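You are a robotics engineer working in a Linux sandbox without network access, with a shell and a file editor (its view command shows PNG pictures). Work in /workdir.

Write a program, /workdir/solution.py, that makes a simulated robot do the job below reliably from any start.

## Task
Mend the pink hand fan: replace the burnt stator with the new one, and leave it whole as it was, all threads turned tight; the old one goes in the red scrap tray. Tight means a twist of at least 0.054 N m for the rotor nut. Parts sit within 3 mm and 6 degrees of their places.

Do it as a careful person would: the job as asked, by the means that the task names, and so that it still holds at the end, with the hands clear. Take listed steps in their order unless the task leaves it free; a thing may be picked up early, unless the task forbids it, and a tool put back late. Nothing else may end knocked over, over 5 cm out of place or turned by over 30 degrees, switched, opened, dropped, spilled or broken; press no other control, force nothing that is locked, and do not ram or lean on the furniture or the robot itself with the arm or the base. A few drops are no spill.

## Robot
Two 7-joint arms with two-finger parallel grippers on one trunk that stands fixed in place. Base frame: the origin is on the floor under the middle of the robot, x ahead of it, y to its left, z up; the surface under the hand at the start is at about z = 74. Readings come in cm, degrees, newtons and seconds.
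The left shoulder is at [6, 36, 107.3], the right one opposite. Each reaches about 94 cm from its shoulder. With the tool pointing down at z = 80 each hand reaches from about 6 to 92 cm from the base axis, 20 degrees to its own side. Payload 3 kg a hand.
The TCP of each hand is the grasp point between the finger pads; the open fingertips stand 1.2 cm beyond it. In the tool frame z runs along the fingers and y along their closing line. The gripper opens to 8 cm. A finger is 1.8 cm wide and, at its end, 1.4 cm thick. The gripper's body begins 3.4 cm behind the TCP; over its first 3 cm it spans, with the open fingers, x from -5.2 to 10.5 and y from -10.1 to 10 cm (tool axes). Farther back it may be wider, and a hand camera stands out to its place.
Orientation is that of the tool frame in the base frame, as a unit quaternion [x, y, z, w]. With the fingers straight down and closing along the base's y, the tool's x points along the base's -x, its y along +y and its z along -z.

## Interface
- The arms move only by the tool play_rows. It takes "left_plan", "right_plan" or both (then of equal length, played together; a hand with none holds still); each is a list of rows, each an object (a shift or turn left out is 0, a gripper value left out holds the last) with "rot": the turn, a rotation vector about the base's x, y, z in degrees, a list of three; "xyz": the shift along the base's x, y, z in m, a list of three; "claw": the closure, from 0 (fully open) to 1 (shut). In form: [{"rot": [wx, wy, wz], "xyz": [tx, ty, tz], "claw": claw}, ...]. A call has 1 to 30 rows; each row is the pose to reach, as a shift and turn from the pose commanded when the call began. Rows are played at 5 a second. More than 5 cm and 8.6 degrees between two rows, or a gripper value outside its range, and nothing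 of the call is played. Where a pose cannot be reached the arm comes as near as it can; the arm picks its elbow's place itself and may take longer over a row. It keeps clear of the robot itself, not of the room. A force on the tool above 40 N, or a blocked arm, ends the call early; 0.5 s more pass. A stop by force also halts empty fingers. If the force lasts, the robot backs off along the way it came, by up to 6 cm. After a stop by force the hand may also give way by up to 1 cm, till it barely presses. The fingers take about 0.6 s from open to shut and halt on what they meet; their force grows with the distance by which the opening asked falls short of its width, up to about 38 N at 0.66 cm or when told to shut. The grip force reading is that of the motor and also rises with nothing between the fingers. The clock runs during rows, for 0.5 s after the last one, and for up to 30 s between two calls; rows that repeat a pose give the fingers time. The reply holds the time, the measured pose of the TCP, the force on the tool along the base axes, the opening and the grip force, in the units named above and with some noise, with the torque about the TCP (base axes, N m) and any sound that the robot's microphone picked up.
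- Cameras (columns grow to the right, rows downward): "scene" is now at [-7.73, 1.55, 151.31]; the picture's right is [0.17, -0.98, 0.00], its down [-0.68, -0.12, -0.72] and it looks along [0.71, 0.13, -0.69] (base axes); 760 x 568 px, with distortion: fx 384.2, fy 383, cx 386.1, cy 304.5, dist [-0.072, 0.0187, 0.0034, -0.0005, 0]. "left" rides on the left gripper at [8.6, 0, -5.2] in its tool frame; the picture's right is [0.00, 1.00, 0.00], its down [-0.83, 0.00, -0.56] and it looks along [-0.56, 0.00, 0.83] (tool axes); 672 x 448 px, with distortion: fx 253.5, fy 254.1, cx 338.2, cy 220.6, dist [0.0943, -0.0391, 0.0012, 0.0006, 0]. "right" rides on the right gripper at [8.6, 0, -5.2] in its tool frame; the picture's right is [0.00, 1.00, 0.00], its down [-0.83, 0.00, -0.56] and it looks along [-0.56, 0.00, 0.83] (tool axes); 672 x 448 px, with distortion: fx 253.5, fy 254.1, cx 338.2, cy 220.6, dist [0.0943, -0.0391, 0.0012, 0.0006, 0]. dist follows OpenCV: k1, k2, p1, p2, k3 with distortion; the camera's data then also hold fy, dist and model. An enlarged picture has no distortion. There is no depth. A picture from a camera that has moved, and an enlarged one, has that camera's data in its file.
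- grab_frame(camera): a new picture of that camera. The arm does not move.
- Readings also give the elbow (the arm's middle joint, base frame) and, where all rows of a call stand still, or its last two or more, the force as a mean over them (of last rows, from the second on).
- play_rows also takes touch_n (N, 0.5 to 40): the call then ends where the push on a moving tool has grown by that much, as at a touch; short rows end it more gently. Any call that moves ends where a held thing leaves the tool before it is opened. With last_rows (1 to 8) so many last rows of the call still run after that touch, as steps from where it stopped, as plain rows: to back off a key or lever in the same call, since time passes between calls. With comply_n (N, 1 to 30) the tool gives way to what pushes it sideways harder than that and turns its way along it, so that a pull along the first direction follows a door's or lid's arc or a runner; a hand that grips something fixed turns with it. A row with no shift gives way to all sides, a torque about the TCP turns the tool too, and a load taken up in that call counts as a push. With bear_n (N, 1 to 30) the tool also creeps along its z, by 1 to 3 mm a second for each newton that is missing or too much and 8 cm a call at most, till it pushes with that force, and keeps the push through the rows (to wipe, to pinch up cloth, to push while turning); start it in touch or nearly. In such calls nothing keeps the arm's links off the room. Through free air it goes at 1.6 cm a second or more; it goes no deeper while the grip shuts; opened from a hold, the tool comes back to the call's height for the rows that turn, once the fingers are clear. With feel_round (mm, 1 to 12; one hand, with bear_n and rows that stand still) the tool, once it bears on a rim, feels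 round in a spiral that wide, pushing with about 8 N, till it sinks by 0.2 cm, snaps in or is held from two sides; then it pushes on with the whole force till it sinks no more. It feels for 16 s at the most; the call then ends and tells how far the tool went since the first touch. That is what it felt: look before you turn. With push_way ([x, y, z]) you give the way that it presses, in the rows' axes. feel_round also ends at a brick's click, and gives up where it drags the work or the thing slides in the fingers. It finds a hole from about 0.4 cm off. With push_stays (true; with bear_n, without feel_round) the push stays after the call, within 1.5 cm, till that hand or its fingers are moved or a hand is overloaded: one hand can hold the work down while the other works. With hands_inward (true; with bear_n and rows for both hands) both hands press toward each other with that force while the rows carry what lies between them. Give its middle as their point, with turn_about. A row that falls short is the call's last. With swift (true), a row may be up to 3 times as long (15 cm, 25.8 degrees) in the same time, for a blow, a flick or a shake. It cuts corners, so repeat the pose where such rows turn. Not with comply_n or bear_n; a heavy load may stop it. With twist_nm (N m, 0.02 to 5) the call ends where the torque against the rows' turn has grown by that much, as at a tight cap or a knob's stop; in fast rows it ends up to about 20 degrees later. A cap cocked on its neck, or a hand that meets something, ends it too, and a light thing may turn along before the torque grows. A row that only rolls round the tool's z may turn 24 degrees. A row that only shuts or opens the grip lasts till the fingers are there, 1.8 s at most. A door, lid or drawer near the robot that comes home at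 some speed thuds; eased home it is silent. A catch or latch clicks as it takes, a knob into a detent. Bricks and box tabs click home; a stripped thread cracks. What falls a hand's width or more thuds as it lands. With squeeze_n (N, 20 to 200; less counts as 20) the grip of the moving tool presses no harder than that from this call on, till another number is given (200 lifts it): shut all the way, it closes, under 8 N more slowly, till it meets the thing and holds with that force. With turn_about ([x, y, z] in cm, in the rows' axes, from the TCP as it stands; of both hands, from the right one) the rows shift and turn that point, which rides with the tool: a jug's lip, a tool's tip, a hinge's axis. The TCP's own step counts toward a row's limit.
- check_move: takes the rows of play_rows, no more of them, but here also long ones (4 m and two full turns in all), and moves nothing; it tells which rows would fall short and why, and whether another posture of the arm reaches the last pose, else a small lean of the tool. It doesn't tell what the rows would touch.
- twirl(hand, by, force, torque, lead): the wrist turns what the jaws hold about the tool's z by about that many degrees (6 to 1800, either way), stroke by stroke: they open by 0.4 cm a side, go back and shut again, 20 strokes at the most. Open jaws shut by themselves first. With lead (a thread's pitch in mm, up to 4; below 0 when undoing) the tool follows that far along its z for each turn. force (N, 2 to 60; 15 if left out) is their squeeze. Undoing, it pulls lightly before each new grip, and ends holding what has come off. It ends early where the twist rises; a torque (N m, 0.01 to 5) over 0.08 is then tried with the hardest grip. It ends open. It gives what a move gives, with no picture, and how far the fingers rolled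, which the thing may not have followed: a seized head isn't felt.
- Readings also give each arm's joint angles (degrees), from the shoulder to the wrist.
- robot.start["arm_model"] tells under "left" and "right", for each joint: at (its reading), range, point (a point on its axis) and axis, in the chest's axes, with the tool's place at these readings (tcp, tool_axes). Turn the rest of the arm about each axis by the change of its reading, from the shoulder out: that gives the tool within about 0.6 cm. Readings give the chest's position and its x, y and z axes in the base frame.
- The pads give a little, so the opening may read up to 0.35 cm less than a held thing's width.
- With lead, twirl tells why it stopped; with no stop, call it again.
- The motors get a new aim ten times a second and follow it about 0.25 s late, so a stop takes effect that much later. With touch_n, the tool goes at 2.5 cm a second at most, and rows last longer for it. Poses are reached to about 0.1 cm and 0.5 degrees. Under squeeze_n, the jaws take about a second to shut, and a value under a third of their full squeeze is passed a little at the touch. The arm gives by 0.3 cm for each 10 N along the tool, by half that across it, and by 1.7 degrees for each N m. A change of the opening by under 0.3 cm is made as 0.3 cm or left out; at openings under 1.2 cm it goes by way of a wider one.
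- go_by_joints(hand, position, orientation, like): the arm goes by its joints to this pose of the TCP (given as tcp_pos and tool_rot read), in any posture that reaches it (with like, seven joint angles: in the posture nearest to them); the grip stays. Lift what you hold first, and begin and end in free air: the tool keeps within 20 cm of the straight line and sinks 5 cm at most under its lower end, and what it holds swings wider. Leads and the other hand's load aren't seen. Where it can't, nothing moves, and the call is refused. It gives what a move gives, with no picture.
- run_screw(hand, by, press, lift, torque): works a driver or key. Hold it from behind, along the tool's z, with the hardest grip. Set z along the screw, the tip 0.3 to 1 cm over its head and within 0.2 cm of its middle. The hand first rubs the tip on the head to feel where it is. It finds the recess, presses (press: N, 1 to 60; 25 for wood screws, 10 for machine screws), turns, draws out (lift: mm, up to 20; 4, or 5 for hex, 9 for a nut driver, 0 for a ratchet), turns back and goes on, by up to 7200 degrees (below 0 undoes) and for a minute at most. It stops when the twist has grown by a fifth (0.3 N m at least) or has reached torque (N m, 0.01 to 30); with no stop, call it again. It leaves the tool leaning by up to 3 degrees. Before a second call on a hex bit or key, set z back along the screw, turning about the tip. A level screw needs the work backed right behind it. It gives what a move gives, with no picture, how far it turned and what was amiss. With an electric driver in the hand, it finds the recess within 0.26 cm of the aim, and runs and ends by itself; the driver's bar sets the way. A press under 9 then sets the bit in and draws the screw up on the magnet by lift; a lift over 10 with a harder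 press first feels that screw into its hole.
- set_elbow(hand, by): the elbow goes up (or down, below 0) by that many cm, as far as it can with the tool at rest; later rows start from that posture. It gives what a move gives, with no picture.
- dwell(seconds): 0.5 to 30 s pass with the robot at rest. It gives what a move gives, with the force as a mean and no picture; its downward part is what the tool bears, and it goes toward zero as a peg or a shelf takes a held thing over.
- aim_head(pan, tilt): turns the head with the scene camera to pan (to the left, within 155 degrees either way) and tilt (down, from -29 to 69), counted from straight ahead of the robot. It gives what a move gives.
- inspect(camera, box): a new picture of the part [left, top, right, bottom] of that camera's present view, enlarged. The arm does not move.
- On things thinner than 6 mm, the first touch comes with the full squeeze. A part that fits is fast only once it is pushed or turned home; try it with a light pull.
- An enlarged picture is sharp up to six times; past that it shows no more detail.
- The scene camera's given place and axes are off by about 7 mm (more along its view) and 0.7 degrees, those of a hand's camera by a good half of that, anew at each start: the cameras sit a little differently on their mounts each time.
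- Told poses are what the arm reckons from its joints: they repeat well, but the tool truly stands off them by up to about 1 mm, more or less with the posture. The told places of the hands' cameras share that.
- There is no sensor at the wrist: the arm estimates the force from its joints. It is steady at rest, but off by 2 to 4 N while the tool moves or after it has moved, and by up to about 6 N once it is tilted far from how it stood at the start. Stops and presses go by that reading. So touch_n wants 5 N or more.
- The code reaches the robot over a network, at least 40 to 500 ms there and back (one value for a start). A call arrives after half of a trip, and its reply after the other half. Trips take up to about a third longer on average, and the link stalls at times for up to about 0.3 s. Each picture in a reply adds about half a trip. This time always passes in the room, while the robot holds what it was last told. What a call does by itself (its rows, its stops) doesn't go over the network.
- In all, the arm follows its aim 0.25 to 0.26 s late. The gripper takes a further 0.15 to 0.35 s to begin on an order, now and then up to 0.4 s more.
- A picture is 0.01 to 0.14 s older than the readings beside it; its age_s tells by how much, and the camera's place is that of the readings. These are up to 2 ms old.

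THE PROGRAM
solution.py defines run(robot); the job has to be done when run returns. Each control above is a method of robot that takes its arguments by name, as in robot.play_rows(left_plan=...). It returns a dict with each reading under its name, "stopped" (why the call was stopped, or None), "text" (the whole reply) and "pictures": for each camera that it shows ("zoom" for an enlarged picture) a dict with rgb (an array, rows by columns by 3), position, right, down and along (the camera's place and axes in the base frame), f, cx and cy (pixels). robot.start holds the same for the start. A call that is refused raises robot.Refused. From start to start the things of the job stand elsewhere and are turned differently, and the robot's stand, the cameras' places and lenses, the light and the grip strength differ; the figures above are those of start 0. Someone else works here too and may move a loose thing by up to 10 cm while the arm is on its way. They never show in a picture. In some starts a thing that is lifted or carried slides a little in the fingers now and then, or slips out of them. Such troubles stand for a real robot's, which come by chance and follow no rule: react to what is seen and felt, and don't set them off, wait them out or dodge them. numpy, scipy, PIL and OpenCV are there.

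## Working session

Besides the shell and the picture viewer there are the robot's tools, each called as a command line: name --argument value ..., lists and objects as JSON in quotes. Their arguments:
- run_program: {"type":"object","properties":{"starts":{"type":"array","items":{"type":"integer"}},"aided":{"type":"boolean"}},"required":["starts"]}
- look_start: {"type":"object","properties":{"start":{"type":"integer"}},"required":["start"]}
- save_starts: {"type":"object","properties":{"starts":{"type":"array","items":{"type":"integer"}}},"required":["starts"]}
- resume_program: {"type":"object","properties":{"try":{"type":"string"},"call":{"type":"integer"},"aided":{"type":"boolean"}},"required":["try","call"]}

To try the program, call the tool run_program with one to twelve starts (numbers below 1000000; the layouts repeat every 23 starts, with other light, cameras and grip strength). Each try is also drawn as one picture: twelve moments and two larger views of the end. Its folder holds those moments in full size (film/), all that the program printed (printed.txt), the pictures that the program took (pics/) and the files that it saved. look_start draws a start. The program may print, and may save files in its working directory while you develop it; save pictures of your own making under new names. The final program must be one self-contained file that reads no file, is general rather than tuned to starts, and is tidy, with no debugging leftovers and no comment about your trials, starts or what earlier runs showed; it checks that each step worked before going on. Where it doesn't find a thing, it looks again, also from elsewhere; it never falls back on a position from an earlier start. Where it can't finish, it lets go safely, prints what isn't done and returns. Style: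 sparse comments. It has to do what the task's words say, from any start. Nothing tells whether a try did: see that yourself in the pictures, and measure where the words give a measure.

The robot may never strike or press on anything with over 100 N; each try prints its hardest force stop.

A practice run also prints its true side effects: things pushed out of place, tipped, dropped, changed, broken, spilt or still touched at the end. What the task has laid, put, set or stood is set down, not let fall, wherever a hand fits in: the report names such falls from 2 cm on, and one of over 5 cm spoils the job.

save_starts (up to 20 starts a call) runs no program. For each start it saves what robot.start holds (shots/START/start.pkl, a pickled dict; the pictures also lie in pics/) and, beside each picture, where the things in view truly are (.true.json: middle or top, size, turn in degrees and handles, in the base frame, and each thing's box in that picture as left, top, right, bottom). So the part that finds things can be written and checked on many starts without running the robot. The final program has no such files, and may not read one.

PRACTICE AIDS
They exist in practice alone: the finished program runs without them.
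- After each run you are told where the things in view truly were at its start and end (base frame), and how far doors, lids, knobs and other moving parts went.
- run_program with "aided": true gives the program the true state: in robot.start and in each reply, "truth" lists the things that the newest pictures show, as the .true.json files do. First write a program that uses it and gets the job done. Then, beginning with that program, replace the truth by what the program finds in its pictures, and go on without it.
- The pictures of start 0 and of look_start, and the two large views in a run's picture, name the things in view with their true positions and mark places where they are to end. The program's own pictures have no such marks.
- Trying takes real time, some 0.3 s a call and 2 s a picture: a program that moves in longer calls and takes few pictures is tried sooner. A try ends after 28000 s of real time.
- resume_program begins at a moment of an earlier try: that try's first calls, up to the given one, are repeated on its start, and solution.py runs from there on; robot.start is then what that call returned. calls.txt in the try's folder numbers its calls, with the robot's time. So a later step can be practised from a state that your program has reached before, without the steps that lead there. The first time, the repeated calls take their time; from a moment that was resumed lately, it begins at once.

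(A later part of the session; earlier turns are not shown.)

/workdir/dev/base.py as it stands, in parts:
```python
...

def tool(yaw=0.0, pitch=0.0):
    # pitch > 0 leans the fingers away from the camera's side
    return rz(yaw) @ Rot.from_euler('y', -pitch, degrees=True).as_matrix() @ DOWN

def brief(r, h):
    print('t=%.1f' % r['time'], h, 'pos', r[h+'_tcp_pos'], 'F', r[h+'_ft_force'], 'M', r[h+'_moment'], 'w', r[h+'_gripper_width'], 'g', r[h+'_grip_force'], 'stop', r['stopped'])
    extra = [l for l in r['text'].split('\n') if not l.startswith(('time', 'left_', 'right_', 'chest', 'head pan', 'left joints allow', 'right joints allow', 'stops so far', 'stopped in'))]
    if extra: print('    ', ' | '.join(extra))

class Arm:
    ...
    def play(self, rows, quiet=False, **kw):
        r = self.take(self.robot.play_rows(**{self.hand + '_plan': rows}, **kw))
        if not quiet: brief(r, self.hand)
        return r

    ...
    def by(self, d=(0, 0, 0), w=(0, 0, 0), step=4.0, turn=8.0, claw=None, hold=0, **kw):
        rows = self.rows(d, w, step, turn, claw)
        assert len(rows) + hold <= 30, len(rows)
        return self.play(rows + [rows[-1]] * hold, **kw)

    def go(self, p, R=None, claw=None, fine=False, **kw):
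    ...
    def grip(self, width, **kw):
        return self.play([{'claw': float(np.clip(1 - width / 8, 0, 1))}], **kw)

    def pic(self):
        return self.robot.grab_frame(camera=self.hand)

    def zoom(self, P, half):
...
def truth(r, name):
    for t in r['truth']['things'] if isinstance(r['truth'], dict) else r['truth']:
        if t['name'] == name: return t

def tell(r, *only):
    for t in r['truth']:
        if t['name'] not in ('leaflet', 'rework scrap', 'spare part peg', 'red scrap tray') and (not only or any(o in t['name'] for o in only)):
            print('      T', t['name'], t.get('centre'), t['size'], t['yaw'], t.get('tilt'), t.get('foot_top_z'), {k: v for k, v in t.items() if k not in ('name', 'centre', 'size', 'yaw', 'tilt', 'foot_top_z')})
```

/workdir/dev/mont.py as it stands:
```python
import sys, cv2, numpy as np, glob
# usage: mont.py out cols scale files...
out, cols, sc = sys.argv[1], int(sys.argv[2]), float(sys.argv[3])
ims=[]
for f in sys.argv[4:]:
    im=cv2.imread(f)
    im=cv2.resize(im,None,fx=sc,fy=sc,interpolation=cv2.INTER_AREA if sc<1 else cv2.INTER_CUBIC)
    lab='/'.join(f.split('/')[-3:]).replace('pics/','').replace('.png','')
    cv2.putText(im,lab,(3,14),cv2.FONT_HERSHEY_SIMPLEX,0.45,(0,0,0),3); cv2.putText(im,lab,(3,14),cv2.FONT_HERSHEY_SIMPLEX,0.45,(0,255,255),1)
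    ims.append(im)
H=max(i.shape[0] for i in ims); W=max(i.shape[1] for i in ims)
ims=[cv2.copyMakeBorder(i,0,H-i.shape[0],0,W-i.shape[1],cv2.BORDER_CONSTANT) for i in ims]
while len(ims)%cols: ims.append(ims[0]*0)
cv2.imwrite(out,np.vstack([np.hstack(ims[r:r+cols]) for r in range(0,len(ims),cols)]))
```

View /workdir/view/a.png

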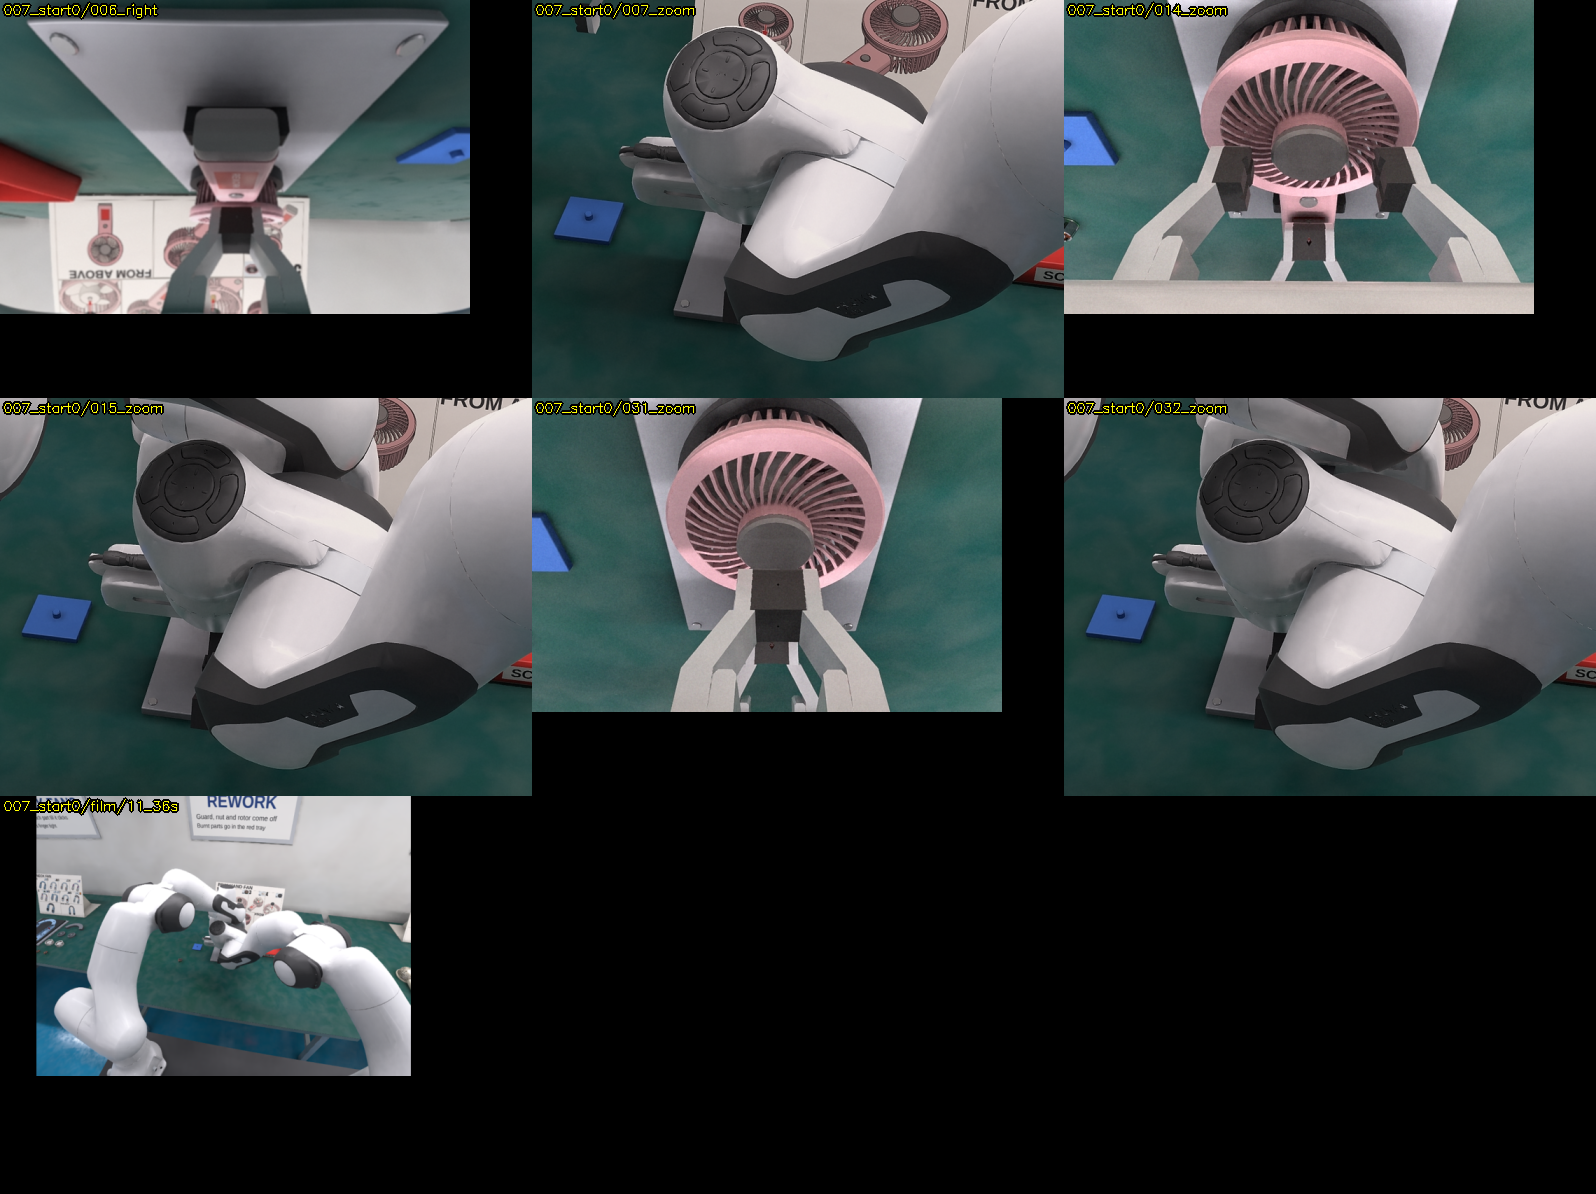

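```bash
cd /workdir && cat > dev/kin.py <<'EOF'
import pickle, numpy as np
from scipy.spatial.transform import Rotation as Rot
from scipy.optimize import least_squares
S = pickle.load(open('/workdir/shots/0/start.pkl', 'rb'))
CH = np.array([0, 0, 107.3])
DOWN = np.diag([-1.0, 1.0, -1.0])
def rz(d): return Rot.from_euler('z', d, degrees=True).as_matrix()
def tool(yaw=0.0, pitch=0.0, roll=0.0): return rz(yaw) @ Rot.from_euler('y', -pitch, degrees=True).as_matrix() @ rz(roll) @ DOWN
def rod(a, t):
    K = np.array([[0, -a[2], a[1]], [a[2], 0, -a[0]], [-a[1], a[0], 0]]); return np.eye(3) + np.sin(t) * K + (1 - np.cos(t)) * K @ K
class Kin:
    def __init__(s, h):
        m = S['arm_model'][h]; s.h = h; s.sg = 1 if h == 'right' else -1
        s.at = np.array(m['at']); s.pt = np.array(m['point']) + CH; s.ax = np.array(m['axis']); s.ax /= np.linalg.norm(s.ax, axis=1)[:, None]
        s.tcp = np.array(m['tcp']) + CH; s.R = Rot.from_matrix(np.array(m['tool_axes']).T).as_matrix(); s.rng = np.array(m['range'])
    def fk(s, q):
        R, t = np.eye(3), np.zeros(3); P, A = [], []
        for i in range(7):
            P.append(R @ s.pt[i] + t); A.append(R @ s.ax[i])
            Q = rod(s.ax[i], np.radians(q[i] - s.at[i])); t = t + R @ (s.pt[i] - Q @ s.pt[i]); R = R @ Q
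        return R @ s.tcp + t, R @ s.R, np.array(P), np.array(A)
    def ik(s, p, R, q0, wz=0.002, rest=None):
        rest = np.array([0, 0, 0, 110, 0, 60, 0]) if rest is None else rest
        def f(q):
            a, B, _, _ = s.fk(q)
            return np.r_[a - p, 30 * Rot.from_matrix(B @ R.T).as_rotvec(), wz * (q - rest) * [0, 0, 1, 0, 0.3, 0, 0]]
        r = least_squares(f, np.clip(q0, s.rng[:, 0] + 1, s.rng[:, 1] - 1), bounds=(s.rng[:, 0], s.rng[:, 1]), max_nfev=60)
        return r.x, np.linalg.norm(r.fun[:6])
    def caps(s, q):
        p, R, P, A = s.fk(q); W = P[5]; E = P[3]
        f = A[4] * s.sg * 1.0
        if np.dot(f, W - E) < 0: f = -f
        y = A[5] * s.sg
        T = lambda v: p + R @ np.array(v, float)
        C = {'upper': (P[0], P[2], 6.5), 'elbow': (E - 6 * A[3], E + 6 * A[3], 6), 'fore': (W - 36 * f, W - 21 * f, 6),
             'bar': (W - 20 * f + 6 * y, W - 2 * f + 8 * y, 3.5), 'l6': (W - 1 * y, W + 7 * y, 5.2), 'l6b': (W, T([0, 0, -20.7]), 5),
             'l7': (T([0, 0, -13]), T([0, 0, -26]), 4.6), 'body': (T([0, -7.3, -6.4]), T([0, 7.3, -6.4]), 3.1),
             'body2': (T([-2.5, -7, -8]), T([-2.5, 7, -8]), 2.7), 'cam': (T([8.4, -1, -6]), T([8.4, 1, -6]), 2.6), 'strut': (T([2, 0, -8]), T([8, 0, -7]), 1.5),
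             'fing': (T([0, 0, -3]), T([0, 0, 0]), 1.4)}
        return C
def segd(a, b, c, d):
    t = np.linspace(0, 1, 15)[:, None]; X = a + t * (b - a); e = d - c
    u = np.clip((X - c) @ e / max(e @ e, 1e-9), 0, 1)[:, None]
    return np.linalg.norm(X - c - u * e, axis=1).min()
def clear(C, D):
    return min((segd(a[0], a[1], b[0], b[1]) - a[2] - b[2], n, m) for n, a in C.items() for m, b in D.items())
def floor(C):
    return min((min(a[0][2], a[1][2]) - a[2] - 74, n) for n, a in C.items() if n != 'fing')
K = {h: Kin(h) for h in ('left', 'right')}
EOF
cat > dev/k1.py <<'EOF'
import sys; sys.path.insert(0,'dev')
from kin import *
np.set_printoptions(precision=1,suppress=True)
def chain(h,p,Rs,q=None):
    q=K[h].at.copy() if q is None else q
    for R in Rs: q,e=K[h].ik(np.array(p,float),R,q)
    return q,e
qw,e=chain('left',[74,16,81.7],[tool(a) for a in (0,-60,-120,-180)])
qh,e2=chain('right',[65.2,16,80],[tool(0,30)])
print(qw,e,qh,e2,clear(K['left'].caps(qw),K['right'].caps(qh)))
for G in ([74,16],[64,6]):
  for zz in (81,77.5):
    Ws={y:K['left'].caps(chain('left',G+[zz],[tool(y*k/3) for k in range(4)])[0]) for y in (-180,-150,-120,-90)}
    for phi in (0,20,40):
        for pitch,roll in ((55,180),(65,180),(75,180),(85,180),(65,150),(65,210)):
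            qh,e=chain('right',[G[0]-8.8,G[1],79.8],[tool(phi*k/5,pitch*k/5,roll*k/5) for k in range(6)])
            C=K['right'].caps(qh)
            print(G,zz,phi,pitch,roll,qh,'%.1f'%e,'floor %.1f %s'%floor(C),' | '.join('%.1f %s %s'%clear(W,C) for W in Ws.values()))
EOF
time python3 dev/k1.py
```

```text
[  11.7   46.8    5.7   87.1   -5.8   46.4 -160.4] 0.0007982228802043915 [ 45.9  56.4  -4.3  78.4 -37.7  28.2  75.1] 6.336934267322382e-05 (np.float64(-0.09732531050988413), 'bar', 'l7')
[74, 16] 81 0 55 180 [ 48.7  56.8  -5.6  79.8 -88.9  32.5 -57. ] 0.0 floor 5.6 body2 1.2 body2 cam | -0.5 body2 cam | -3.3 body2 cam | -2.6 body2 cam
[74, 16] 81 0 65 180 [  50.8   57.8   -5.6   80.4 -102.    40.4  -44.4] 0.0 floor 4.2 body2 2.9 body2 cam | 1.0 body2 cam | -1.8 body2 cam | -1.5 body cam
[74, 16] 81 0 75 180 [  53.1   59.6   -6.    80.8 -110.7   49.8  -35.7] 0.0 floor 2.8 body2 4.6 body2 cam | 2.5 body2 cam | -0.2 body2 cam | -0.2 body cam
[74, 16] 81 0 85 180 [  55.4   62.6   -6.8   80.2 -116.2   59.7  -29.8] 0.0 floor 1.3 body2 5.9 l6 cam | 3.9 body2 cam | 1.4 body2 cam | 1.2 body cam
[74, 16] 81 0 65 150 [  50.8   57.8   -5.6   80.4 -102.    40.4  -14.4] 0.0 floor 1.3 body2 3.2 body2 cam | 2.4 body2 body | 0.6 body2 cam | -1.2 body2 cam
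[74, 16] 81 0 65 210 [  50.8   57.8   -5.6   80.4 -102.    40.4  -74.4] 0.0 floor 1.3 body2 3.2 body2 cam | 0.2 body2 cam | -1.1 body2 cam | -0.4 body cam
[74, 16] 81 20 55 180 [  44.    56.5   -5.3   78.6 -115.9   16.1  -47.1] 0.0 floor 5.6 body2 0.9 body2 cam | -0.1 body2 cam | -3.0 body2 cam | -2.8 body2 cam
[74, 16] 81 20 65 180 [  44.7   55.8   -2.8   82.  -133.7   27.9  -30.4] 0.0 floor 4.2 body2 2.5 body2 cam | 1.6 body2 cam | -1.4 body2 cam | -1.8 body2 cam
[74, 16] 81 20 75 180 [  47.7   56.2   -4.    85.5 -141.8   40.3  -20.4] 0.0 floor 2.8 body2 4.1 body2 cam | 3.2 body2 cam | 0.2 body2 cam | -0.4 body2 cam
[74, 16] 81 20 85 180 [  50.7   58.1   -5.7   87.6 -145.4   53.   -14.5] 0.0 floor 1.3 body2 5.6 body2 cam | 4.8 body2 cam | 1.8 body2 cam | 1.1 body cam
[74, 16] 81 20 65 150 [  44.9   55.8   -3.    82.  -133.6   27.8   -0.3] 0.0 floor 1.3 body2 1.7 body2 cam | 2.5 body2 cam | 0.4 body2 cam | -2.3 body2 cam
[74, 16] 81 20 65 210 [  44.7   55.8   -2.8   82.  -133.7   27.9  -60.4] 0.0 floor 1.3 body2 2.9 body2 body | 1.5 body2 cam | -0.5 body2 cam | -0.1 body cam
[74, 16] 81 40 55 180 [  42.3   62.2   -0.3   90.4    3.5  -27.6 -181.7] 0.0 floor 5.2 l6 0.5 body2 cam | -0.1 body2 cam | -2.9 body2 cam | -2.9 body2 cam
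[74, 16] 81 40 65 180 [  49.6   67.8  -11.7   84.7    0.   -33.  -168. ] 2.3 floor 1.8 l6 0.6 body2 cam | -0.3 body2 cam | -3.1 body2 cam | -2.7 body cam
[74, 16] 81 40 75 180 [  95.7   99.   -71.8   82.3 -164.    28.    72.8] 1.4 floor 1.9 body2 3.6 body2 cam | 3.7 body2 cam | 0.7 body2 cam | -0.8 body2 cam
[74, 16] 81 40 85 180 [  78.1   99.   -60.5   72.5   31.   -33.  -132.4] 6.5 floor -5.7 l6 2.9 body2 cam | 1.3 body2 cam | -1.7 body2 cam | -1.5 body cam
[74, 16] 81 40 65 150 [  49.6   67.8  -11.7   84.7    0.   -33.  -138. ] 2.3 floor 1.8 l6 -1.6 body2 cam | -0.4 body2 cam | -2.1 body2 cam | -4.7 body2 cam
[74, 16] 81 40 65 210 [  49.6   67.8  -11.7   84.7    0.   -33.  -198. ] 2.3 floor 1.8 l6 -0.7 body2 body | 0.7 body2 cam | -1.1 body2 cam | -1.2 body2 body
[74, 16] 77.5 0 55 180 [ 48.7  56.8  -5.6  79.8 -88.9  32.5 -57. ] 0.0 floor 5.6 body2 0.3 l6 cam | 0.3 l6 cam | -0.4 body2 cam | -0.3 body fing
[74, 16] 77.5 0 65 180 [  50.8   57.8   -5.6   80.4 -102.    40.4  -44.4] 0.0 floor 4.2 body2 0.5 l6 cam | 0.5 l6 cam | 0.3 body2 cam | -0.2 body fing
[74, 16] 77.5 0 75 180 [  53.1   59.6   -6.    80.8 -110.7   49.8  -35.7] 0.0 floor 2.8 body2 1.3 l6 cam | 1.4 l6 cam | 1.2 body2 cam | -0.1 body fing
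[74, 16] 77.5 0 85 180 [  55.4   62.6   -6.8   80.2 -116.2   59.7  -29.8] 0.0 floor 1.3 body2 2.6 l6 cam | 2.7 l6 cam | 1.5 body fing | -0.1 body fing
[74, 16] 77.5 0 65 150 [  50.8   57.8   -5.6   80.4 -102.    40.4  -14.4] 0.0 floor 1.3 body2 1.0 l6 cam | 1.0 l6 cam | 1.0 l6 cam | -0.2 body fing
[74, 16] 77.5 0 65 210 [  50.8   57.8   -5.6   80.4 -102.    40.4  -74.4] 0.0 floor 1.3 body2 1.4 l6 cam | 1.1 body2 cam | 0.4 body2 cam | -0.2 body fing
[74, 16] 77.5 20 55 180 [  44.    56.5   -5.3   78.6 -115.9   16.1  -47.1] 0.0 floor 5.6 body2 0.2 l6 l6 | 0.0 l6 l6 | -0.3 body2 cam | -0.3 body fing
[74, 16] 77.5 20 65 180 [  44.7   55.8   -2.8   82.  -133.7   27.9  -30.4] 0.0 floor 4.2 body2 0.5 l6 cam | 0.5 l6 cam | 0.5 l6 cam | -0.2 body fing
[74, 16] 77.5 20 75 180 [  47.7   56.2   -4.    85.5 -141.8   40.3  -20.4] 0.0 floor 2.8 body2 1.1 l6 cam | 1.1 l6 cam | 1.1 l6 cam | -0.1 body fing
[74, 16] 77.5 20 85 180 [  50.7   58.1   -5.7   87.6 -145.4   53.   -14.5] 0.0 floor 1.3 body2 2.2 l6 cam | 2.2 l6 cam | 1.5 body fing | -0.1 body fing
[74, 16] 77.5 20 65 150 [  44.9   55.8   -3.    82.  -133.6   27.8   -0.3] 0.0 floor 1.3 body2 1.1 l6 cam | 1.0 l6 cam | 1.0 l6 cam | -0.5 body2 cam
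[74, 16] 77.5 20 65 210 [  44.7   55.8   -2.8   82.  -133.7   27.9  -60.4] 0.0 floor 1.3 body2 1.6 l6 cam | 1.6 l6 cam | 0.9 body2 cam | -0.2 body fing
[74, 16] 77.5 40 55 180 [  42.3   62.2   -0.3   90.4    3.5  -27.6 -181.7] 0.0 floor 5.2 l6 0.3 l6 cam | 0.3 l6 cam | -0.2 body2 cam | -0.4 body2 body
[74, 16] 77.5 40 65 180 [  49.6   67.8  -11.7   84.7    0.   -33.  -168. ] 2.3 floor 1.8 l6 -0.1 body2 body | 0.2 l6 cam | -0.2 body2 cam | -1.1 body2 body
[74, 16] 77.5 40 75 180 [  95.7   99.   -71.8   82.3 -164.    28.    72.8] 1.4 floor 1.9 body2 1.6 l6 cam | 1.6 l6 cam | 1.6 body2 cam | 0.3 body2 cam
[74, 16] 77.5 40 85 180 [  78.1   99.   -60.5   72.5   31.   -33.  -132.4] 6.5 floor -5.7 l6 0.7 l6 cam | 0.7 l6 cam | -0.9 body fing | -1.1 body body
[74, 16] 77.5 40 65 150 [  49.6   67.8  -11.7   84.7    0.   -33.  -138. ] 2.3 floor 1.8 l6 -0.3 body2 cam | 0.3 l7 cam | -0.0 body2 cam | -1.6 body2 cam
[74, 16] 77.5 40 65 210 [  49.6   67.8  -11.7   84.7    0.   -33.  -198. ] 2.3 floor 1.8 l6 -1.4 body2 body | 0.8 body2 body | 0.3 body2 body | -2.8 body2 body
[64, 6] 81 0 55 180 [  47.8   38.1   -2.5  112.5 -110.    37.5  -33.5] 0.0 floor 5.6 body2 0.6 l6 l6 | -0.5 body2 cam | -3.3 body2 cam | -2.6 body2 cam
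[64, 6] 81 0 65 180 [  51.2   39.6   -2.9  113.9 -116.5   48.4  -25.2] 0.0 floor 4.2 body2 2.9 body2 cam | 1.0 body2 cam | -1.8 body2 cam | -1.5 body cam
[64, 6] 81 0 75 180 [  54.6   42.3   -3.6  114.5 -120.    59.9  -19.4] 0.0 floor 2.8 body2 4.5 l6 cam | 2.5 body2 cam | -0.2 body2 cam | -0.2 body cam
[64, 6] 81 0 85 180 [  57.9   46.1   -4.6  114.  -121.5   71.2  -15.2] 0.0 floor 1.3 body2 5.5 l6 cam | 3.9 body2 cam | 1.4 body2 cam | 1.2 body cam
[64, 6] 81 0 65 150 [  51.2   39.6   -2.9  113.9 -116.5   48.4    4.8] 0.0 floor 1.3 body2 3.2 body2 cam | 2.4 body2 body | 0.6 body2 cam | -1.2 body2 cam
[64, 6] 81 0 65 210 [  51.2   39.6   -2.9  113.9 -116.5   48.4  -55.2] 0.0 floor 1.3 body2 3.2 body2 cam | 0.2 body2 cam | -1.1 body2 cam | -0.4 body cam
[64, 6] 81 20 55 180 [  41.1   37.2    0.7  112.9 -140.8   29.   -23. ] 0.0 floor 5.6 body2 -0.3 l6 l6 | -0.6 l6 l6 | -3.0 body2 cam | -2.9 body2 cam
[64, 6] 81 20 65 180 [  45.1   37.5   -0.9  116.9 -146.7   42.2  -14.6] 0.0 floor 4.2 body2 2.5 body2 cam | 1.6 body2 cam | -1.4 body2 cam | -1.8 body2 cam
[64, 6] 81 20 75 180 [  48.9   39.4   -2.6  119.8 -148.9   55.9   -9.4] 0.0 floor 2.8 body2 4.1 body2 cam | 3.2 body2 cam | 0.2 body2 cam | -0.4 body2 cam
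[64, 6] 81 20 85 180 [  52.6   42.9   -4.5  120.9 -149.    69.4   -5.6] 0.0 floor 1.3 body2 5.5 l6 cam | 4.8 body2 cam | 1.8 body2 cam | 1.1 body cam
[64, 6] 81 20 65 150 [  45.1   37.5   -0.9  116.9 -146.7   42.2   15.4] 0.0 floor 1.3 body2 1.7 body2 cam | 2.5 body2 cam | 0.4 body2 cam | -2.3 body2 cam
[64, 6] 81 20 65 210 [  45.1   37.5   -0.9  116.9 -146.7   42.2  -44.6] 0.0 floor 1.3 body2 3.0 body2 body | 1.5 body2 cam | -0.5 body2 cam | -0.1 body cam
[64, 6] 81 40 55 180 [  43.    44.9   -2.5  121.1    0.   -33.  -177.8] 4.7 floor 7.8 body2 -1.4 body2 cam | -2.5 body2 cam | -3.0 body2 cam | -1.8 body strut
[64, 6] 81 40 65 180 [  57.2   47.7  -16.6  117.8    0.1  -33.  -166.6] 9.3 floor 8.1 l6 -1.3 body2 body | -2.1 body2 cam | -2.2 body2 strut | -3.5 body body
[64, 6] 81 40 75 180 [ 118.9   99.   -66.5  117.9 -164.    42.    81.7] 0.5 floor 2.4 body2 3.3 body2 cam | 3.4 body2 cam | 0.5 body2 cam | -1.1 body2 cam
[64, 6] 81 40 85 180 [ 110.8   99.   -61.5  116.2   33.2  -33.  -113.4] 11.5 floor -3.6 l6 4.2 l6 cam | 3.1 body2 cam | 1.4 body2 cam | 1.9 body cam
[64, 6] 81 40 65 150 [  57.3   47.7  -16.8  117.8    0.   -33.  -136.4] 9.3 floor 6.2 body2 -2.8 body2 cam | -2.9 body2 cam | -3.2 body2 cam | -2.8 body body
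[64, 6] 81 40 65 210 [  57.4   47.7  -16.9  117.8   -0.   -33.  -196.3] 9.3 floor 5.8 body2 -3.5 body2 body | -2.5 body2 body | -3.1 body2 body | -5.2 body2 body
[64, 6] 77.5 0 55 180 [  47.8   38.1   -2.5  112.5 -110.    37.5  -33.5] 0.0 floor 5.6 body2 -0.0 l6 l6 | -0.0 l6 l6 | -0.4 body2 cam | -0.3 body fing
[64, 6] 77.5 0 65 180 [  51.2   39.6   -2.9  113.9 -116.5   48.4  -25.2] 0.0 floor 4.2 body2 0.5 l6 cam | 0.5 l6 cam | 0.3 body2 cam | -0.2 body fing
[64, 6] 77.5 0 75 180 [  54.6   42.3   -3.6  114.5 -120.    59.9  -19.4] 0.0 floor 2.8 body2 1.1 l6 cam | 1.1 l6 cam | 1.1 l6 cam | -0.1 body fing
[64, 6] 77.5 0 85 180 [  57.9   46.1   -4.6  114.  -121.5   71.2  -15.2] 0.0 floor 1.3 body2 2.2 l6 cam | 2.2 l6 cam | 1.5 body fing | -0.1 body fing
[64, 6] 77.5 0 65 150 [  51.2   39.6   -2.9  113.9 -116.5   48.4    4.8] 0.0 floor 1.3 body2 1.1 l6 cam | 1.1 l6 cam | 1.1 body body | -0.2 body fing
[64, 6] 77.5 0 65 210 [  51.2   39.6   -2.9  113.9 -116.5   48.4  -55.2] 0.0 floor 1.3 body2 1.3 l6 cam | 1.1 body2 cam | 0.4 body2 cam | -0.2 body fing
[64, 6] 77.5 20 55 180 [  41.1   37.2    0.7  112.9 -140.8   29.   -23. ] 0.0 floor 5.6 body2 -1.0 l6 l6 | -1.1 l6 l6 | -1.1 l6 l6 | -1.1 l6 l6
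[64, 6] 77.5 20 65 180 [  45.1   37.5   -0.9  116.9 -146.7   42.2  -14.6] 0.0 floor 4.2 body2 0.4 l6 cam | 0.4 l6 cam | 0.4 l6 cam | -0.2 body fing
[64, 6] 77.5 20 75 180 [  48.9   39.4   -2.6  119.8 -148.9   55.9   -9.4] 0.0 floor 2.8 body2 1.0 l6 cam | 1.0 l6 cam | 1.0 l6 cam | -0.1 body fing
[64, 6] 77.5 20 85 180 [  52.6   42.9   -4.5  120.9 -149.    69.4   -5.6] 0.0 floor 1.3 body2 2.0 l6 cam | 2.0 l6 cam | 1.5 body fing | -0.1 body fing
[64, 6] 77.5 20 65 150 [  45.1   37.5   -0.9  116.9 -146.7   42.2   15.4] 0.0 floor 1.3 body2 1.4 l6 cam | 1.3 l6 cam | 1.3 l6 cam | -0.5 body2 cam
[64, 6] 77.5 20 65 210 [  45.1   37.5   -0.9  116.9 -146.7   42.2  -44.6] 0.0 floor 1.3 body2 1.5 l6 cam | 1.5 l6 cam | 0.9 body2 cam | -0.2 body fing
[64, 6] 77.5 40 55 180 [  43.    44.9   -2.5  121.1    0.   -33.  -177.8] 4.7 floor 7.8 body2 -2.0 body2 body | -1.3 l7 cam | -1.3 l7 cam | -3.2 body2 body
[64, 6] 77.5 40 65 180 [  57.2   47.7  -16.6  117.8    0.1  -33.  -166.6] 9.3 floor 8.1 l6 -2.1 body2 body | -1.7 l6 cam | -2.7 body fing | -4.5 body2 body
[64, 6] 77.5 40 75 180 [ 118.9   99.   -66.5  117.9 -164.    42.    81.7] 0.5 floor 2.4 body2 1.2 l6 cam | 1.2 l6 cam | 1.2 l6 cam | 0.1 body fing
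[64, 6] 77.5 40 85 180 [ 110.8   99.   -61.5  116.2   33.2  -33.  -113.4] 11.5 floor -3.6 l6 1.2 l6 cam | 1.2 l6 cam | 0.3 body fing | 0.8 body body
[64, 6] 77.5 40 65 150 [  57.3   47.7  -16.8  117.8    0.   -33.  -136.4] 9.3 floor 6.2 body2 -3.3 l7 cam | -3.3 l7 cam | -3.3 l7 cam | -3.3 l7 cam
[64, 6] 77.5 40 65 210 [  57.4   47.7  -16.9  117.8   -0.   -33.  -196.3] 9.3 floor 5.8 body2 -1.7 l7 body | -1.7 l7 body | -2.9 body2 body | -3.5 body2 body
real	0m28.280s
user	0m27.758s
sys	0m0.145s
```

```bash
cd /workdir && python3 - <<'EOF'
s=open('dev/base.py').read()
s=s.replace("def tool(yaw=0.0, pitch=0.0):","def tool(yaw=0.0, pitch=0.0, roll=0.0):").replace(".as_matrix() @ DOWN",".as_matrix() @ rz(roll) @ DOWN")
s=s.replace("'stop', r['stopped'])","'stop', r['stopped'] and r['stopped'][:110])")
open('dev/base.py','w').write(s)
EOF
cat > dev/e3.py <<'EOF'
def run(robot):
    L, R = Arm(robot, 'left'), Arm(robot, 'right')
    G = np.array([74, 16, 80.6])
    L.go([70, 36, 100], tool(-90))
    L.go([70, 36, 95], tool(-179))
    R.go([58, -5, 100], tool(0, 24, 60), claw=1)
    R.go([60, 5, 95], tool(0, 48, 120))
    R.go([62, 14, 88], tool(0, 70, 180))
    print(R.r['right_joint angles'])
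    R.go([65.0, 16, 81], tool(0, 70, 180))
    R.pic()
    R.by([0, 0, -2.5], step=0.25, touch_n=5)
    R.play([{}] * 10, bear_n=25, push_way=[0, 0, -1], push_stays=True)
    L.go(G + [0, 0, 8], tool(-180), claw=0.4)
    L.go(G + [0, 0, 0.45], tool(-180), step=1)
    L.zoom(G, 6)
    R.pic()
    L.grip(0)
    for i in range(12):
        r = L.by([0, 0, 0.1], hold=2)
        print('     R', r['right_tcp_pos'], r['right_ft_force'], truth(r, 'front guard')['centre'], truth(r, 'pink hand fan')['centre'], truth(r, 'pink hand fan')['tilt'])
    L.zoom(G, 6)
    R.pic()
EOF
cat dev/base.py dev/e3.py > solution.py; echo 'D=$(ls -d runs/* | tail -1)' > dev/last.sh
```

```text
(no output)
```

run_program --starts '[0]' --aided true

```text
start 0: the program ran to its end; ended at 41 s after 28 calls; force stops 0; side effects: rework fan is still touched; rework guard is still touched; picture: runs/008_start0/film.png
truly, at the start (base frame, cm): new stator middle [55.9, 39.3, 74.6], turned -10.0 degrees; white rotor middle [74.2, 16.0, 77.8], turned -90.0 degrees; front guard middle [74.0, 16.0, 79.6], turned -90.0 degrees; rework scrap top [72.0, -9.0, 74.4], turned -90.0 degrees; red scrap tray middle [72.0, -9.0, 75.5], turned -90.0 degrees; spare part peg middle [68.0, 33.0, 74.6], turned -90.0 degrees; pink hand fan middle [69.9, 16.0, 77.2], turned -90.0 degrees
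truly, at the end (base frame, cm): new stator middle [55.9, 39.3, 74.6], turned -10.0 degrees; white rotor middle [74.2, 16.1, 77.8], turned -89.0 degrees; rotor nut middle [74.0, 16.1, 79.4], turned -90.0 degrees; front guard middle [74.0, 16.0, 80.8], turned -90.0 degrees; rework scrap top [72.0, -9.0, 74.4], turned -90.0 degrees; pink hand fan middle [69.8, 16.0, 77.2], turned -90.0 degrees; spare part peg middle [68.0, 33.0, 74.6], turned -90.0 degrees; leaflet middle [94.7, 7.0, 87.3], turned -92.0 degrees; red scrap tray middle [72.0, -9.0, 75.5], turned -90.0 degrees
8 g 0.0 stop None
t=23.6 left pos [74.02, 16.01, 81.06] F [0.9, -1.5, 1.6] M [0.13, 0.07, 0.01] w 4.8 g 0.1 stop None
t=25.8 left pos [74.06, 16.06, 81.09] F [2.9, -0.3, 2.1] M [0.21, 0.01, -0.13] w 3.0 g 38.4 stop None
t=27.0 left pos [74.06, 16.06, 81.09] F [4.0, -0.7, 0.5] M [0.21, -0.01, -0.12] w 3.0 g 38.5 stop None
     R [65.31, 16.15, 79.73] [1.7, -2.5, 25.0] [74.0, 16.1, 79.6] [69.8, 16.0, 77.2] 0
t=28.3 left pos [74.06, 16.06, 81.09] F [4.9, -1.2, -1.1] M [0.22, -0.04, -0.13] w 3.0 g 38.1 stop None
     R [65.31, 16.15, 79.73] [1.7, -2.5, 25.1] [74.0, 16.1, 79.6] [69.8, 16.0, 77.2] 0
t=29.5 left pos [74.06, 16.06, 81.09] F [5.7, -1.5, -2.8] M [0.23, -0.06, -0.13] w 3.0 g 37.8 stop None
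     R [65.31, 16.15, 79.73] [1.7, -2.5, 25.0] [74.0, 16.1, 79.6] [69.8, 16.0, 77.2] 0
t=30.7 left pos [74.06, 16.06, 81.09] F [6.6, -1.8, -4.7] M [0.22, -0.06, -0.13] w 3.0 g 38.1 stop None
     R [65.32, 16.16, 79.73] [1.6, -2.4, 25.2] [74.0, 16.1, 79.6] [69.8, 16.0, 77.2] 0
t=32.0 left pos [74.01, 16.02, 81.52] F [1.1, -1.5, 0.1] M [0.12, 0.09, -0.01] w 3.0 g 37.5 stop None
     heard: pop
     R [65.3, 16.15, 79.73] [1.6, -2.5, 25.2] [73.9, 16.1, 80.1] [69.8, 16.0, 77.2] 0
t=33.2 left pos [74.04, 16.01, 81.65] F [0.7, -1.5, -0.2] M [0.09, 0.14, 0.11] w 3.0 g 37.7 stop None
     R [65.3, 16.15, 79.73] [1.7, -2.6, 25.1] [74.0, 16.1, 80.2] [69.8, 16.0, 77.2] 0
t=34.4 left pos [74.05, 16.02, 81.75] F [1.0, -1.7, 0.6] M [0.09, 0.28, -0.2] w 3.0 g 37.7 stop None
     R [65.3, 16.15, 79.73] [1.6, -2.4, 25.3] [74.0, 16.1, 80.3] [69.8, 16.0, 77.2] 0
t=35.6 left pos [74.01, 16.01, 81.8] F [1.1, -1.2, 0.4] M [0.06, 0.2, -0.21] w 3.0 g 37.8 stop None
     R [65.3, 16.15, 79.73] [1.7, -2.5, 25.1] [74.0, 16.0, 80.3] [69.8, 16.0, 77.2] 0
t=36.8 left pos [74.07, 16.03, 81.93] F [1.3, -1.2, 0.1] M [-0.03, 0.12, -0.19] w 3.0 g 37.8 stop None
     R [65.3, 16.15, 79.73] [1.6, -2.6, 25.3] [74.0, 16.1, 80.5] [69.8, 16.0, 77.2] 0
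t=38.1 left pos [74.03, 16.02, 81.98] F [1.2, -1.4, -0.2] M [0.14, 0.17, -0.11] w 3.0 g 37.8 stop None
     R [65.3, 16.15, 79.73] [1.8, -2.5, 25.0] [74.0, 16.0, 80.5] [69.8, 16.0, 77.2] 0
t=39.3 left pos [74.03, 16.03, 82.2] F [0.6, -1.5, 0.4] M [0.09, 0.11, -0.24] w 3.0 g 38.3 stop None
     R [65.3, 16.15, 79.73] [1.7, -2.4, 25.1] [74.0, 16.0, 80.7] [69.8, 16.0, 77.2] 0
t=40.5 left pos [74.05, 16.0, 82.27] F [0.6, -1.0, 0.1] M [0.08, 0.11, -0.23] w 3.0 g 38.2 stop None
     R [65.3, 16.15, 79.73] [1.6, -2.6, 25.2] [74.0, 16.0, 80.8] [69.8, 16.0, 77.2] 0
```

```bash
cd /workdir && . dev/last.sh; head -24 $D/printed.txt | cut -c1-220;  python3 dev/mont.py view/a.png 3 0.7 $(ls $D/pics/*.png | grep -v 000_) $D/film/11*
```

```text
t=3.0 left pos [70.05, 36.04, 99.97] F [-0.6, -1.0, 2.0] M [0.01, 0.02, 0.03] w 8.0 g 0.1 stop None
t=6.0 left pos [69.98, 35.98, 94.96] F [0.3, -0.6, 1.3] M [-0.09, 0.06, -0.06] w 8.0 g 0.1 stop None
t=8.6 right pos [57.94, -4.96, 99.94] F [0.1, -2.4, -1.2] M [0.35, -0.25, 0.36] w 0.0 g 29.6 stop None
t=11.0 right pos [60.05, 4.99, 95.05] F [1.5, -1.7, -2.3] M [0.11, -0.26, 0.36] w 0.0 g 29.5 stop None
t=13.2 right pos [61.99, 14.05, 88.05] F [0.9, -1.3, -2.4] M [0.04, -0.36, 0.52] w 0.0 g 29.6 stop None
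[50.5, 42.7, -2.1, 96.3, -108.3, 47.6, -40.7]
t=14.2 right pos [65.02, 15.89, 80.98] F [2.2, -1.9, -0.4] M [0.2, -0.24, 0.85] w 0.0 g 29.7 stop None
t=16.7 right pos [65.07, 15.92, 79.77] F [1.0, -2.1, -1.4] M [0.19, -0.48, 0.73] w 0.0 g 29.6 stop stopped in row 8 (right hand): the force on the tool changed by as much as was asked; the commanded pose now l
t=19.3 right pos [65.29, 16.14, 79.73] F [0.7, -2.6, 25.9] M [0.09, -0.84, 0.71] w 0.0 g 29.5 stop None
t=21.3 left pos [73.91, 15.99, 88.68] F [1.4, -1.5, 1.4] M [0.16, 0.23, 0.01] w 4.8 g 0.0 stop None
t=23.6 left pos [74.02, 16.01, 81.06] F [0.9, -1.5, 1.6] M [0.13, 0.07, 0.01] w 4.8 g 0.1 stop None
t=25.8 left pos [74.06, 16.06, 81.09] F [2.9, -0.3, 2.1] M [0.21, 0.01, -0.13] w 3.0 g 38.4 stop None
t=27.0 left pos [74.06, 16.06, 81.09] F [4.0, -0.7, 0.5] M [0.21, -0.01, -0.12] w 3.0 g 38.5 stop None
     R [65.31, 16.15, 79.73] [1.7, -2.5, 25.0] [74.0, 16.1, 79.6] [69.8, 16.0, 77.2] 0
t=28.3 left pos [74.06, 16.06, 81.09] F [4.9, -1.2, -1.1] M [0.22, -0.04, -0.13] w 3.0 g 38.1 stop None
     R [65.31, 16.15, 79.73] [1.7, -2.5, 25.1] [74.0, 16.1, 79.6] [69.8, 16.0, 77.2] 0
t=29.5 left pos [74.06, 16.06, 81.09] F [5.7, -1.5, -2.8] M [0.23, -0.06, -0.13] w 3.0 g 37.8 stop None
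     R [65.31, 16.15, 79.73] [1.7, -2.5, 25.0] [74.0, 16.1, 79.6] [69.8, 16.0, 77.2] 0
t=30.7 left pos [74.06, 16.06, 81.09] F [6.6, -1.8, -4.7] M [0.22, -0.06, -0.13] w 3.0 g 38.1 stop None
     R [65.32, 16.16, 79.73] [1.6, -2.4, 25.2] [74.0, 16.1, 79.6] [69.8, 16.0, 77.2] 0
t=32.0 left pos [74.01, 16.02, 81.52] F [1.1, -1.5, 0.1] M [0.12, 0.09, -0.01] w 3.0 g 37.5 stop None
     heard: pop
     R [65.3, 16.15, 79.73] [1.6, -2.5, 25.2] [73.9, 16.1, 80.1] [69.8, 16.0, 77.2] 0
t=33.2 left pos [74.04, 16.01, 81.65] F [0.7, -1.5, -0.2] M [0.09, 0.14, 0.11] w 3.0 g 37.7 stop None
```

View /workdir/view/a.png

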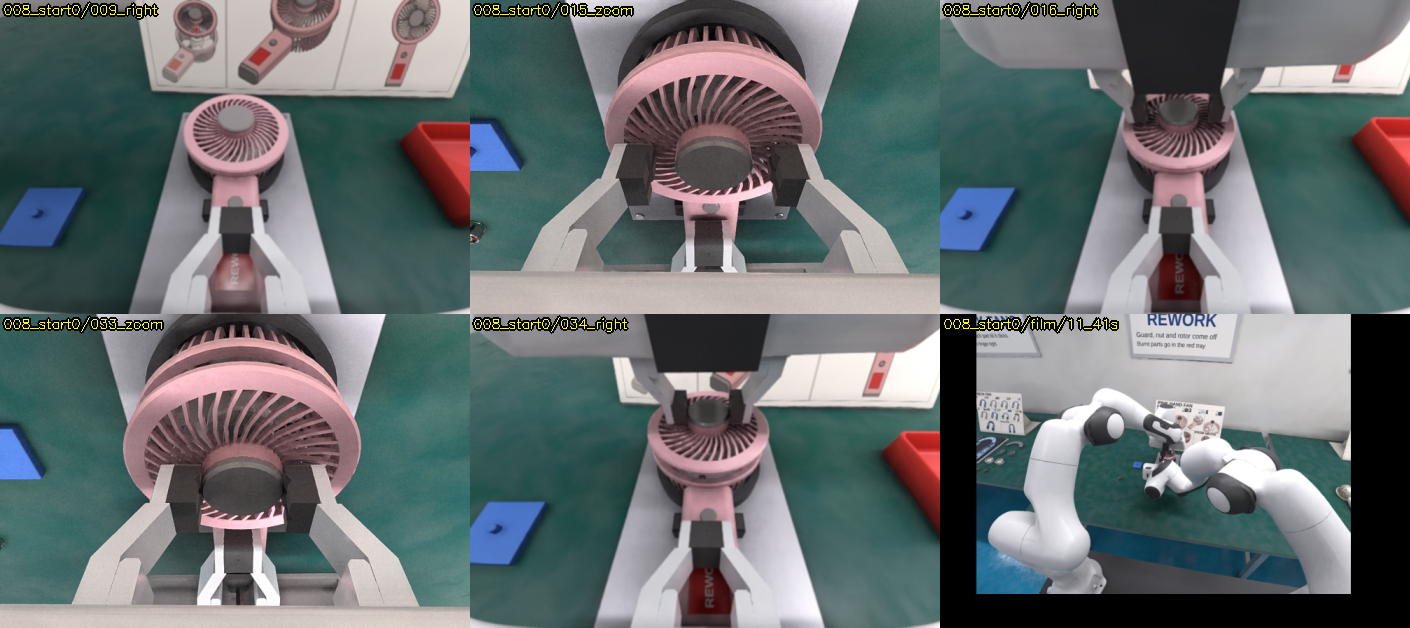

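```bash
cd /workdir && tail -3 runs/008_start0/calls.txt; cat > dev/e4.py <<'EOF'
def run(robot):
    L, R = Arm(robot, 'left'), Arm(robot, 'right')
    G = np.array([74, 16, 80.6])
    L.by([0, 0, 4], step=1)
    L.go([70, 44, 86], tool(-180))
    L.go([70, 44, 77.3], step=2)
    L.by([0, 0, -1.5], step=0.2, touch_n=5)
    tell(L.grip(5), 'guard')
    L.by([0, 0, 10])
    L.go(G + [0, 0, 6], tool(-180))
    tell(L.pic()); L.zoom(G - [0, 0, 2], 5)
    L.go(G + [0, 0, 2], tool(-180))
    L.zoom(G - [0, 0, 1.5], 1.7)
    robot.inspect(camera='right', box=[250, 150, 430, 270])
EOF
cat dev/base.py dev/e4.py > solution.py
```

```text
26 40.5 s play_rows
27 40.6 s inspect
28 40.8 s grab_frame
```

resume_program --try "008_start0" --call 28 --aided true

```text
start 0: the program ran to its end; ended at 56 s after 12 calls; force stops 0; side effects: rework fan is still touched; picture: runs/009_start0/film.png
truly, at the start (base frame, cm): new stator middle [55.9, 39.3, 74.6], turned -10.0 degrees; white rotor middle [74.2, 16.0, 77.8], turned -90.0 degrees; front guard middle [74.0, 16.0, 79.6], turned -90.0 degrees; rework scrap top [72.0, -9.0, 74.4], turned -90.0 degrees; red scrap tray middle [72.0, -9.0, 75.5], turned -90.0 degrees; spare part peg middle [68.0, 33.0, 74.6], turned -90.0 degrees; pink hand fan middle [69.9, 16.0, 77.2], turned -90.0 degrees
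truly, at the end (base frame, cm): new stator middle [55.9, 39.3, 74.6], turned -10.0 degrees; white rotor middle [74.2, 16.1, 77.8], turned -89.0 degrees; rotor nut middle [74.0, 16.1, 79.4], turned -90.0 degrees; front guard middle [70.0, 44.0, 75.0], turned -89.0 degrees; rework scrap top [72.0, -9.0, 74.4], turned -90.0 degrees; pink hand fan middle [69.8, 16.0, 77.2], turned -90.0 degrees; spare part peg middle [68.0, 33.0, 74.6], turned -90.0 degrees; leaflet middle [94.7, 7.0, 87.3], turned -92.0 degrees; red scrap tray middle [72.0, -9.0, 75.5], turned -90.0 degrees
t=42.3 left pos [74.02, 16.04, 86.21] F [-1.0, -0.6, -0.6] M [-0.05, -0.02, -0.01] w 3.0 g 38.1 stop None
t=44.5 left pos [69.99, 44.0, 86.05] F [-0.2, -1.2, 0.1] M [0.07, -0.08, -0.1] w 3.0 g 38.0 stop None
t=46.1 left pos [70.07, 43.91, 77.34] F [0.1, -0.8, 1.0] M [0.05, 0.12, 0.01] w 3.0 g 38.2 stop None
t=48.2 left pos [70.06, 43.96, 76.45] F [1.0, 0.5, 2.0] M [-0.22, 0.2, 0.03] w 3.0 g 37.8 stop stopped in row 7 (left hand): the force on the tool changed by as much as was asked; the commanded pose now li
t=49.4 left pos [70.04, 43.95, 76.39] F [1.2, 0.2, 0.1] M [-0.08, 0.27, 0.08] w 5.01 g 0.0 stop None
      T front guard [70.0, 44.0, 75.0] [9.2, 9.2, 2.0] -89.0 0 [74.0, 75.9] {}
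t=51.4 left pos [70.08, 43.99, 86.43] F [0.2, -0.5, 0.8] M [-0.05, 0.15, -0.03] w 5.01 g 0.1 stop None
t=54.3 left pos [73.98, 16.07, 86.56] F [0.6, -0.6, -0.9] M [0.08, 0.22, 0.05] w 5.01 g 0.1 stop None
      T new stator [55.9, 39.3, 74.6] [2.4, 2.4, 1.1] -10.0 0 [74.0, 75.1] {}
      T white rotor [74.2, 16.1, 77.8] [7.1, 7.2, 2.0] -89.0 0 [76.8, 78.8] {}
      T rotor nut [74.0, 16.1, 79.4] [1.9, 1.9, 1.0] -90.0 0 [78.9, 79.9] {}
      T front guard [70.0, 44.0, 75.0] [9.2, 9.2, 2.0] -89.0 0 [74.0, 75.9] {}
      T pink hand fan [69.8, 16.0, 77.2] [9.2, 17.5, 4.8] -90.0 0 [74.8, 79.6] {}
t=55.6 left pos [73.98, 15.89, 82.61] F [0.2, -1.1, 0.9] M [0.06, 0.06, 0.03] w 5.01 g 0.0 stop None
```

```bash
cd /workdir && . dev/last.sh; tail -2 $D/calls.txt; python3 dev/mont.py view/a.png 2 1 $(ls $D/pics/*.png | tail -4)
```

```text
39 55.7 s inspect
40 55.9 s inspect
```

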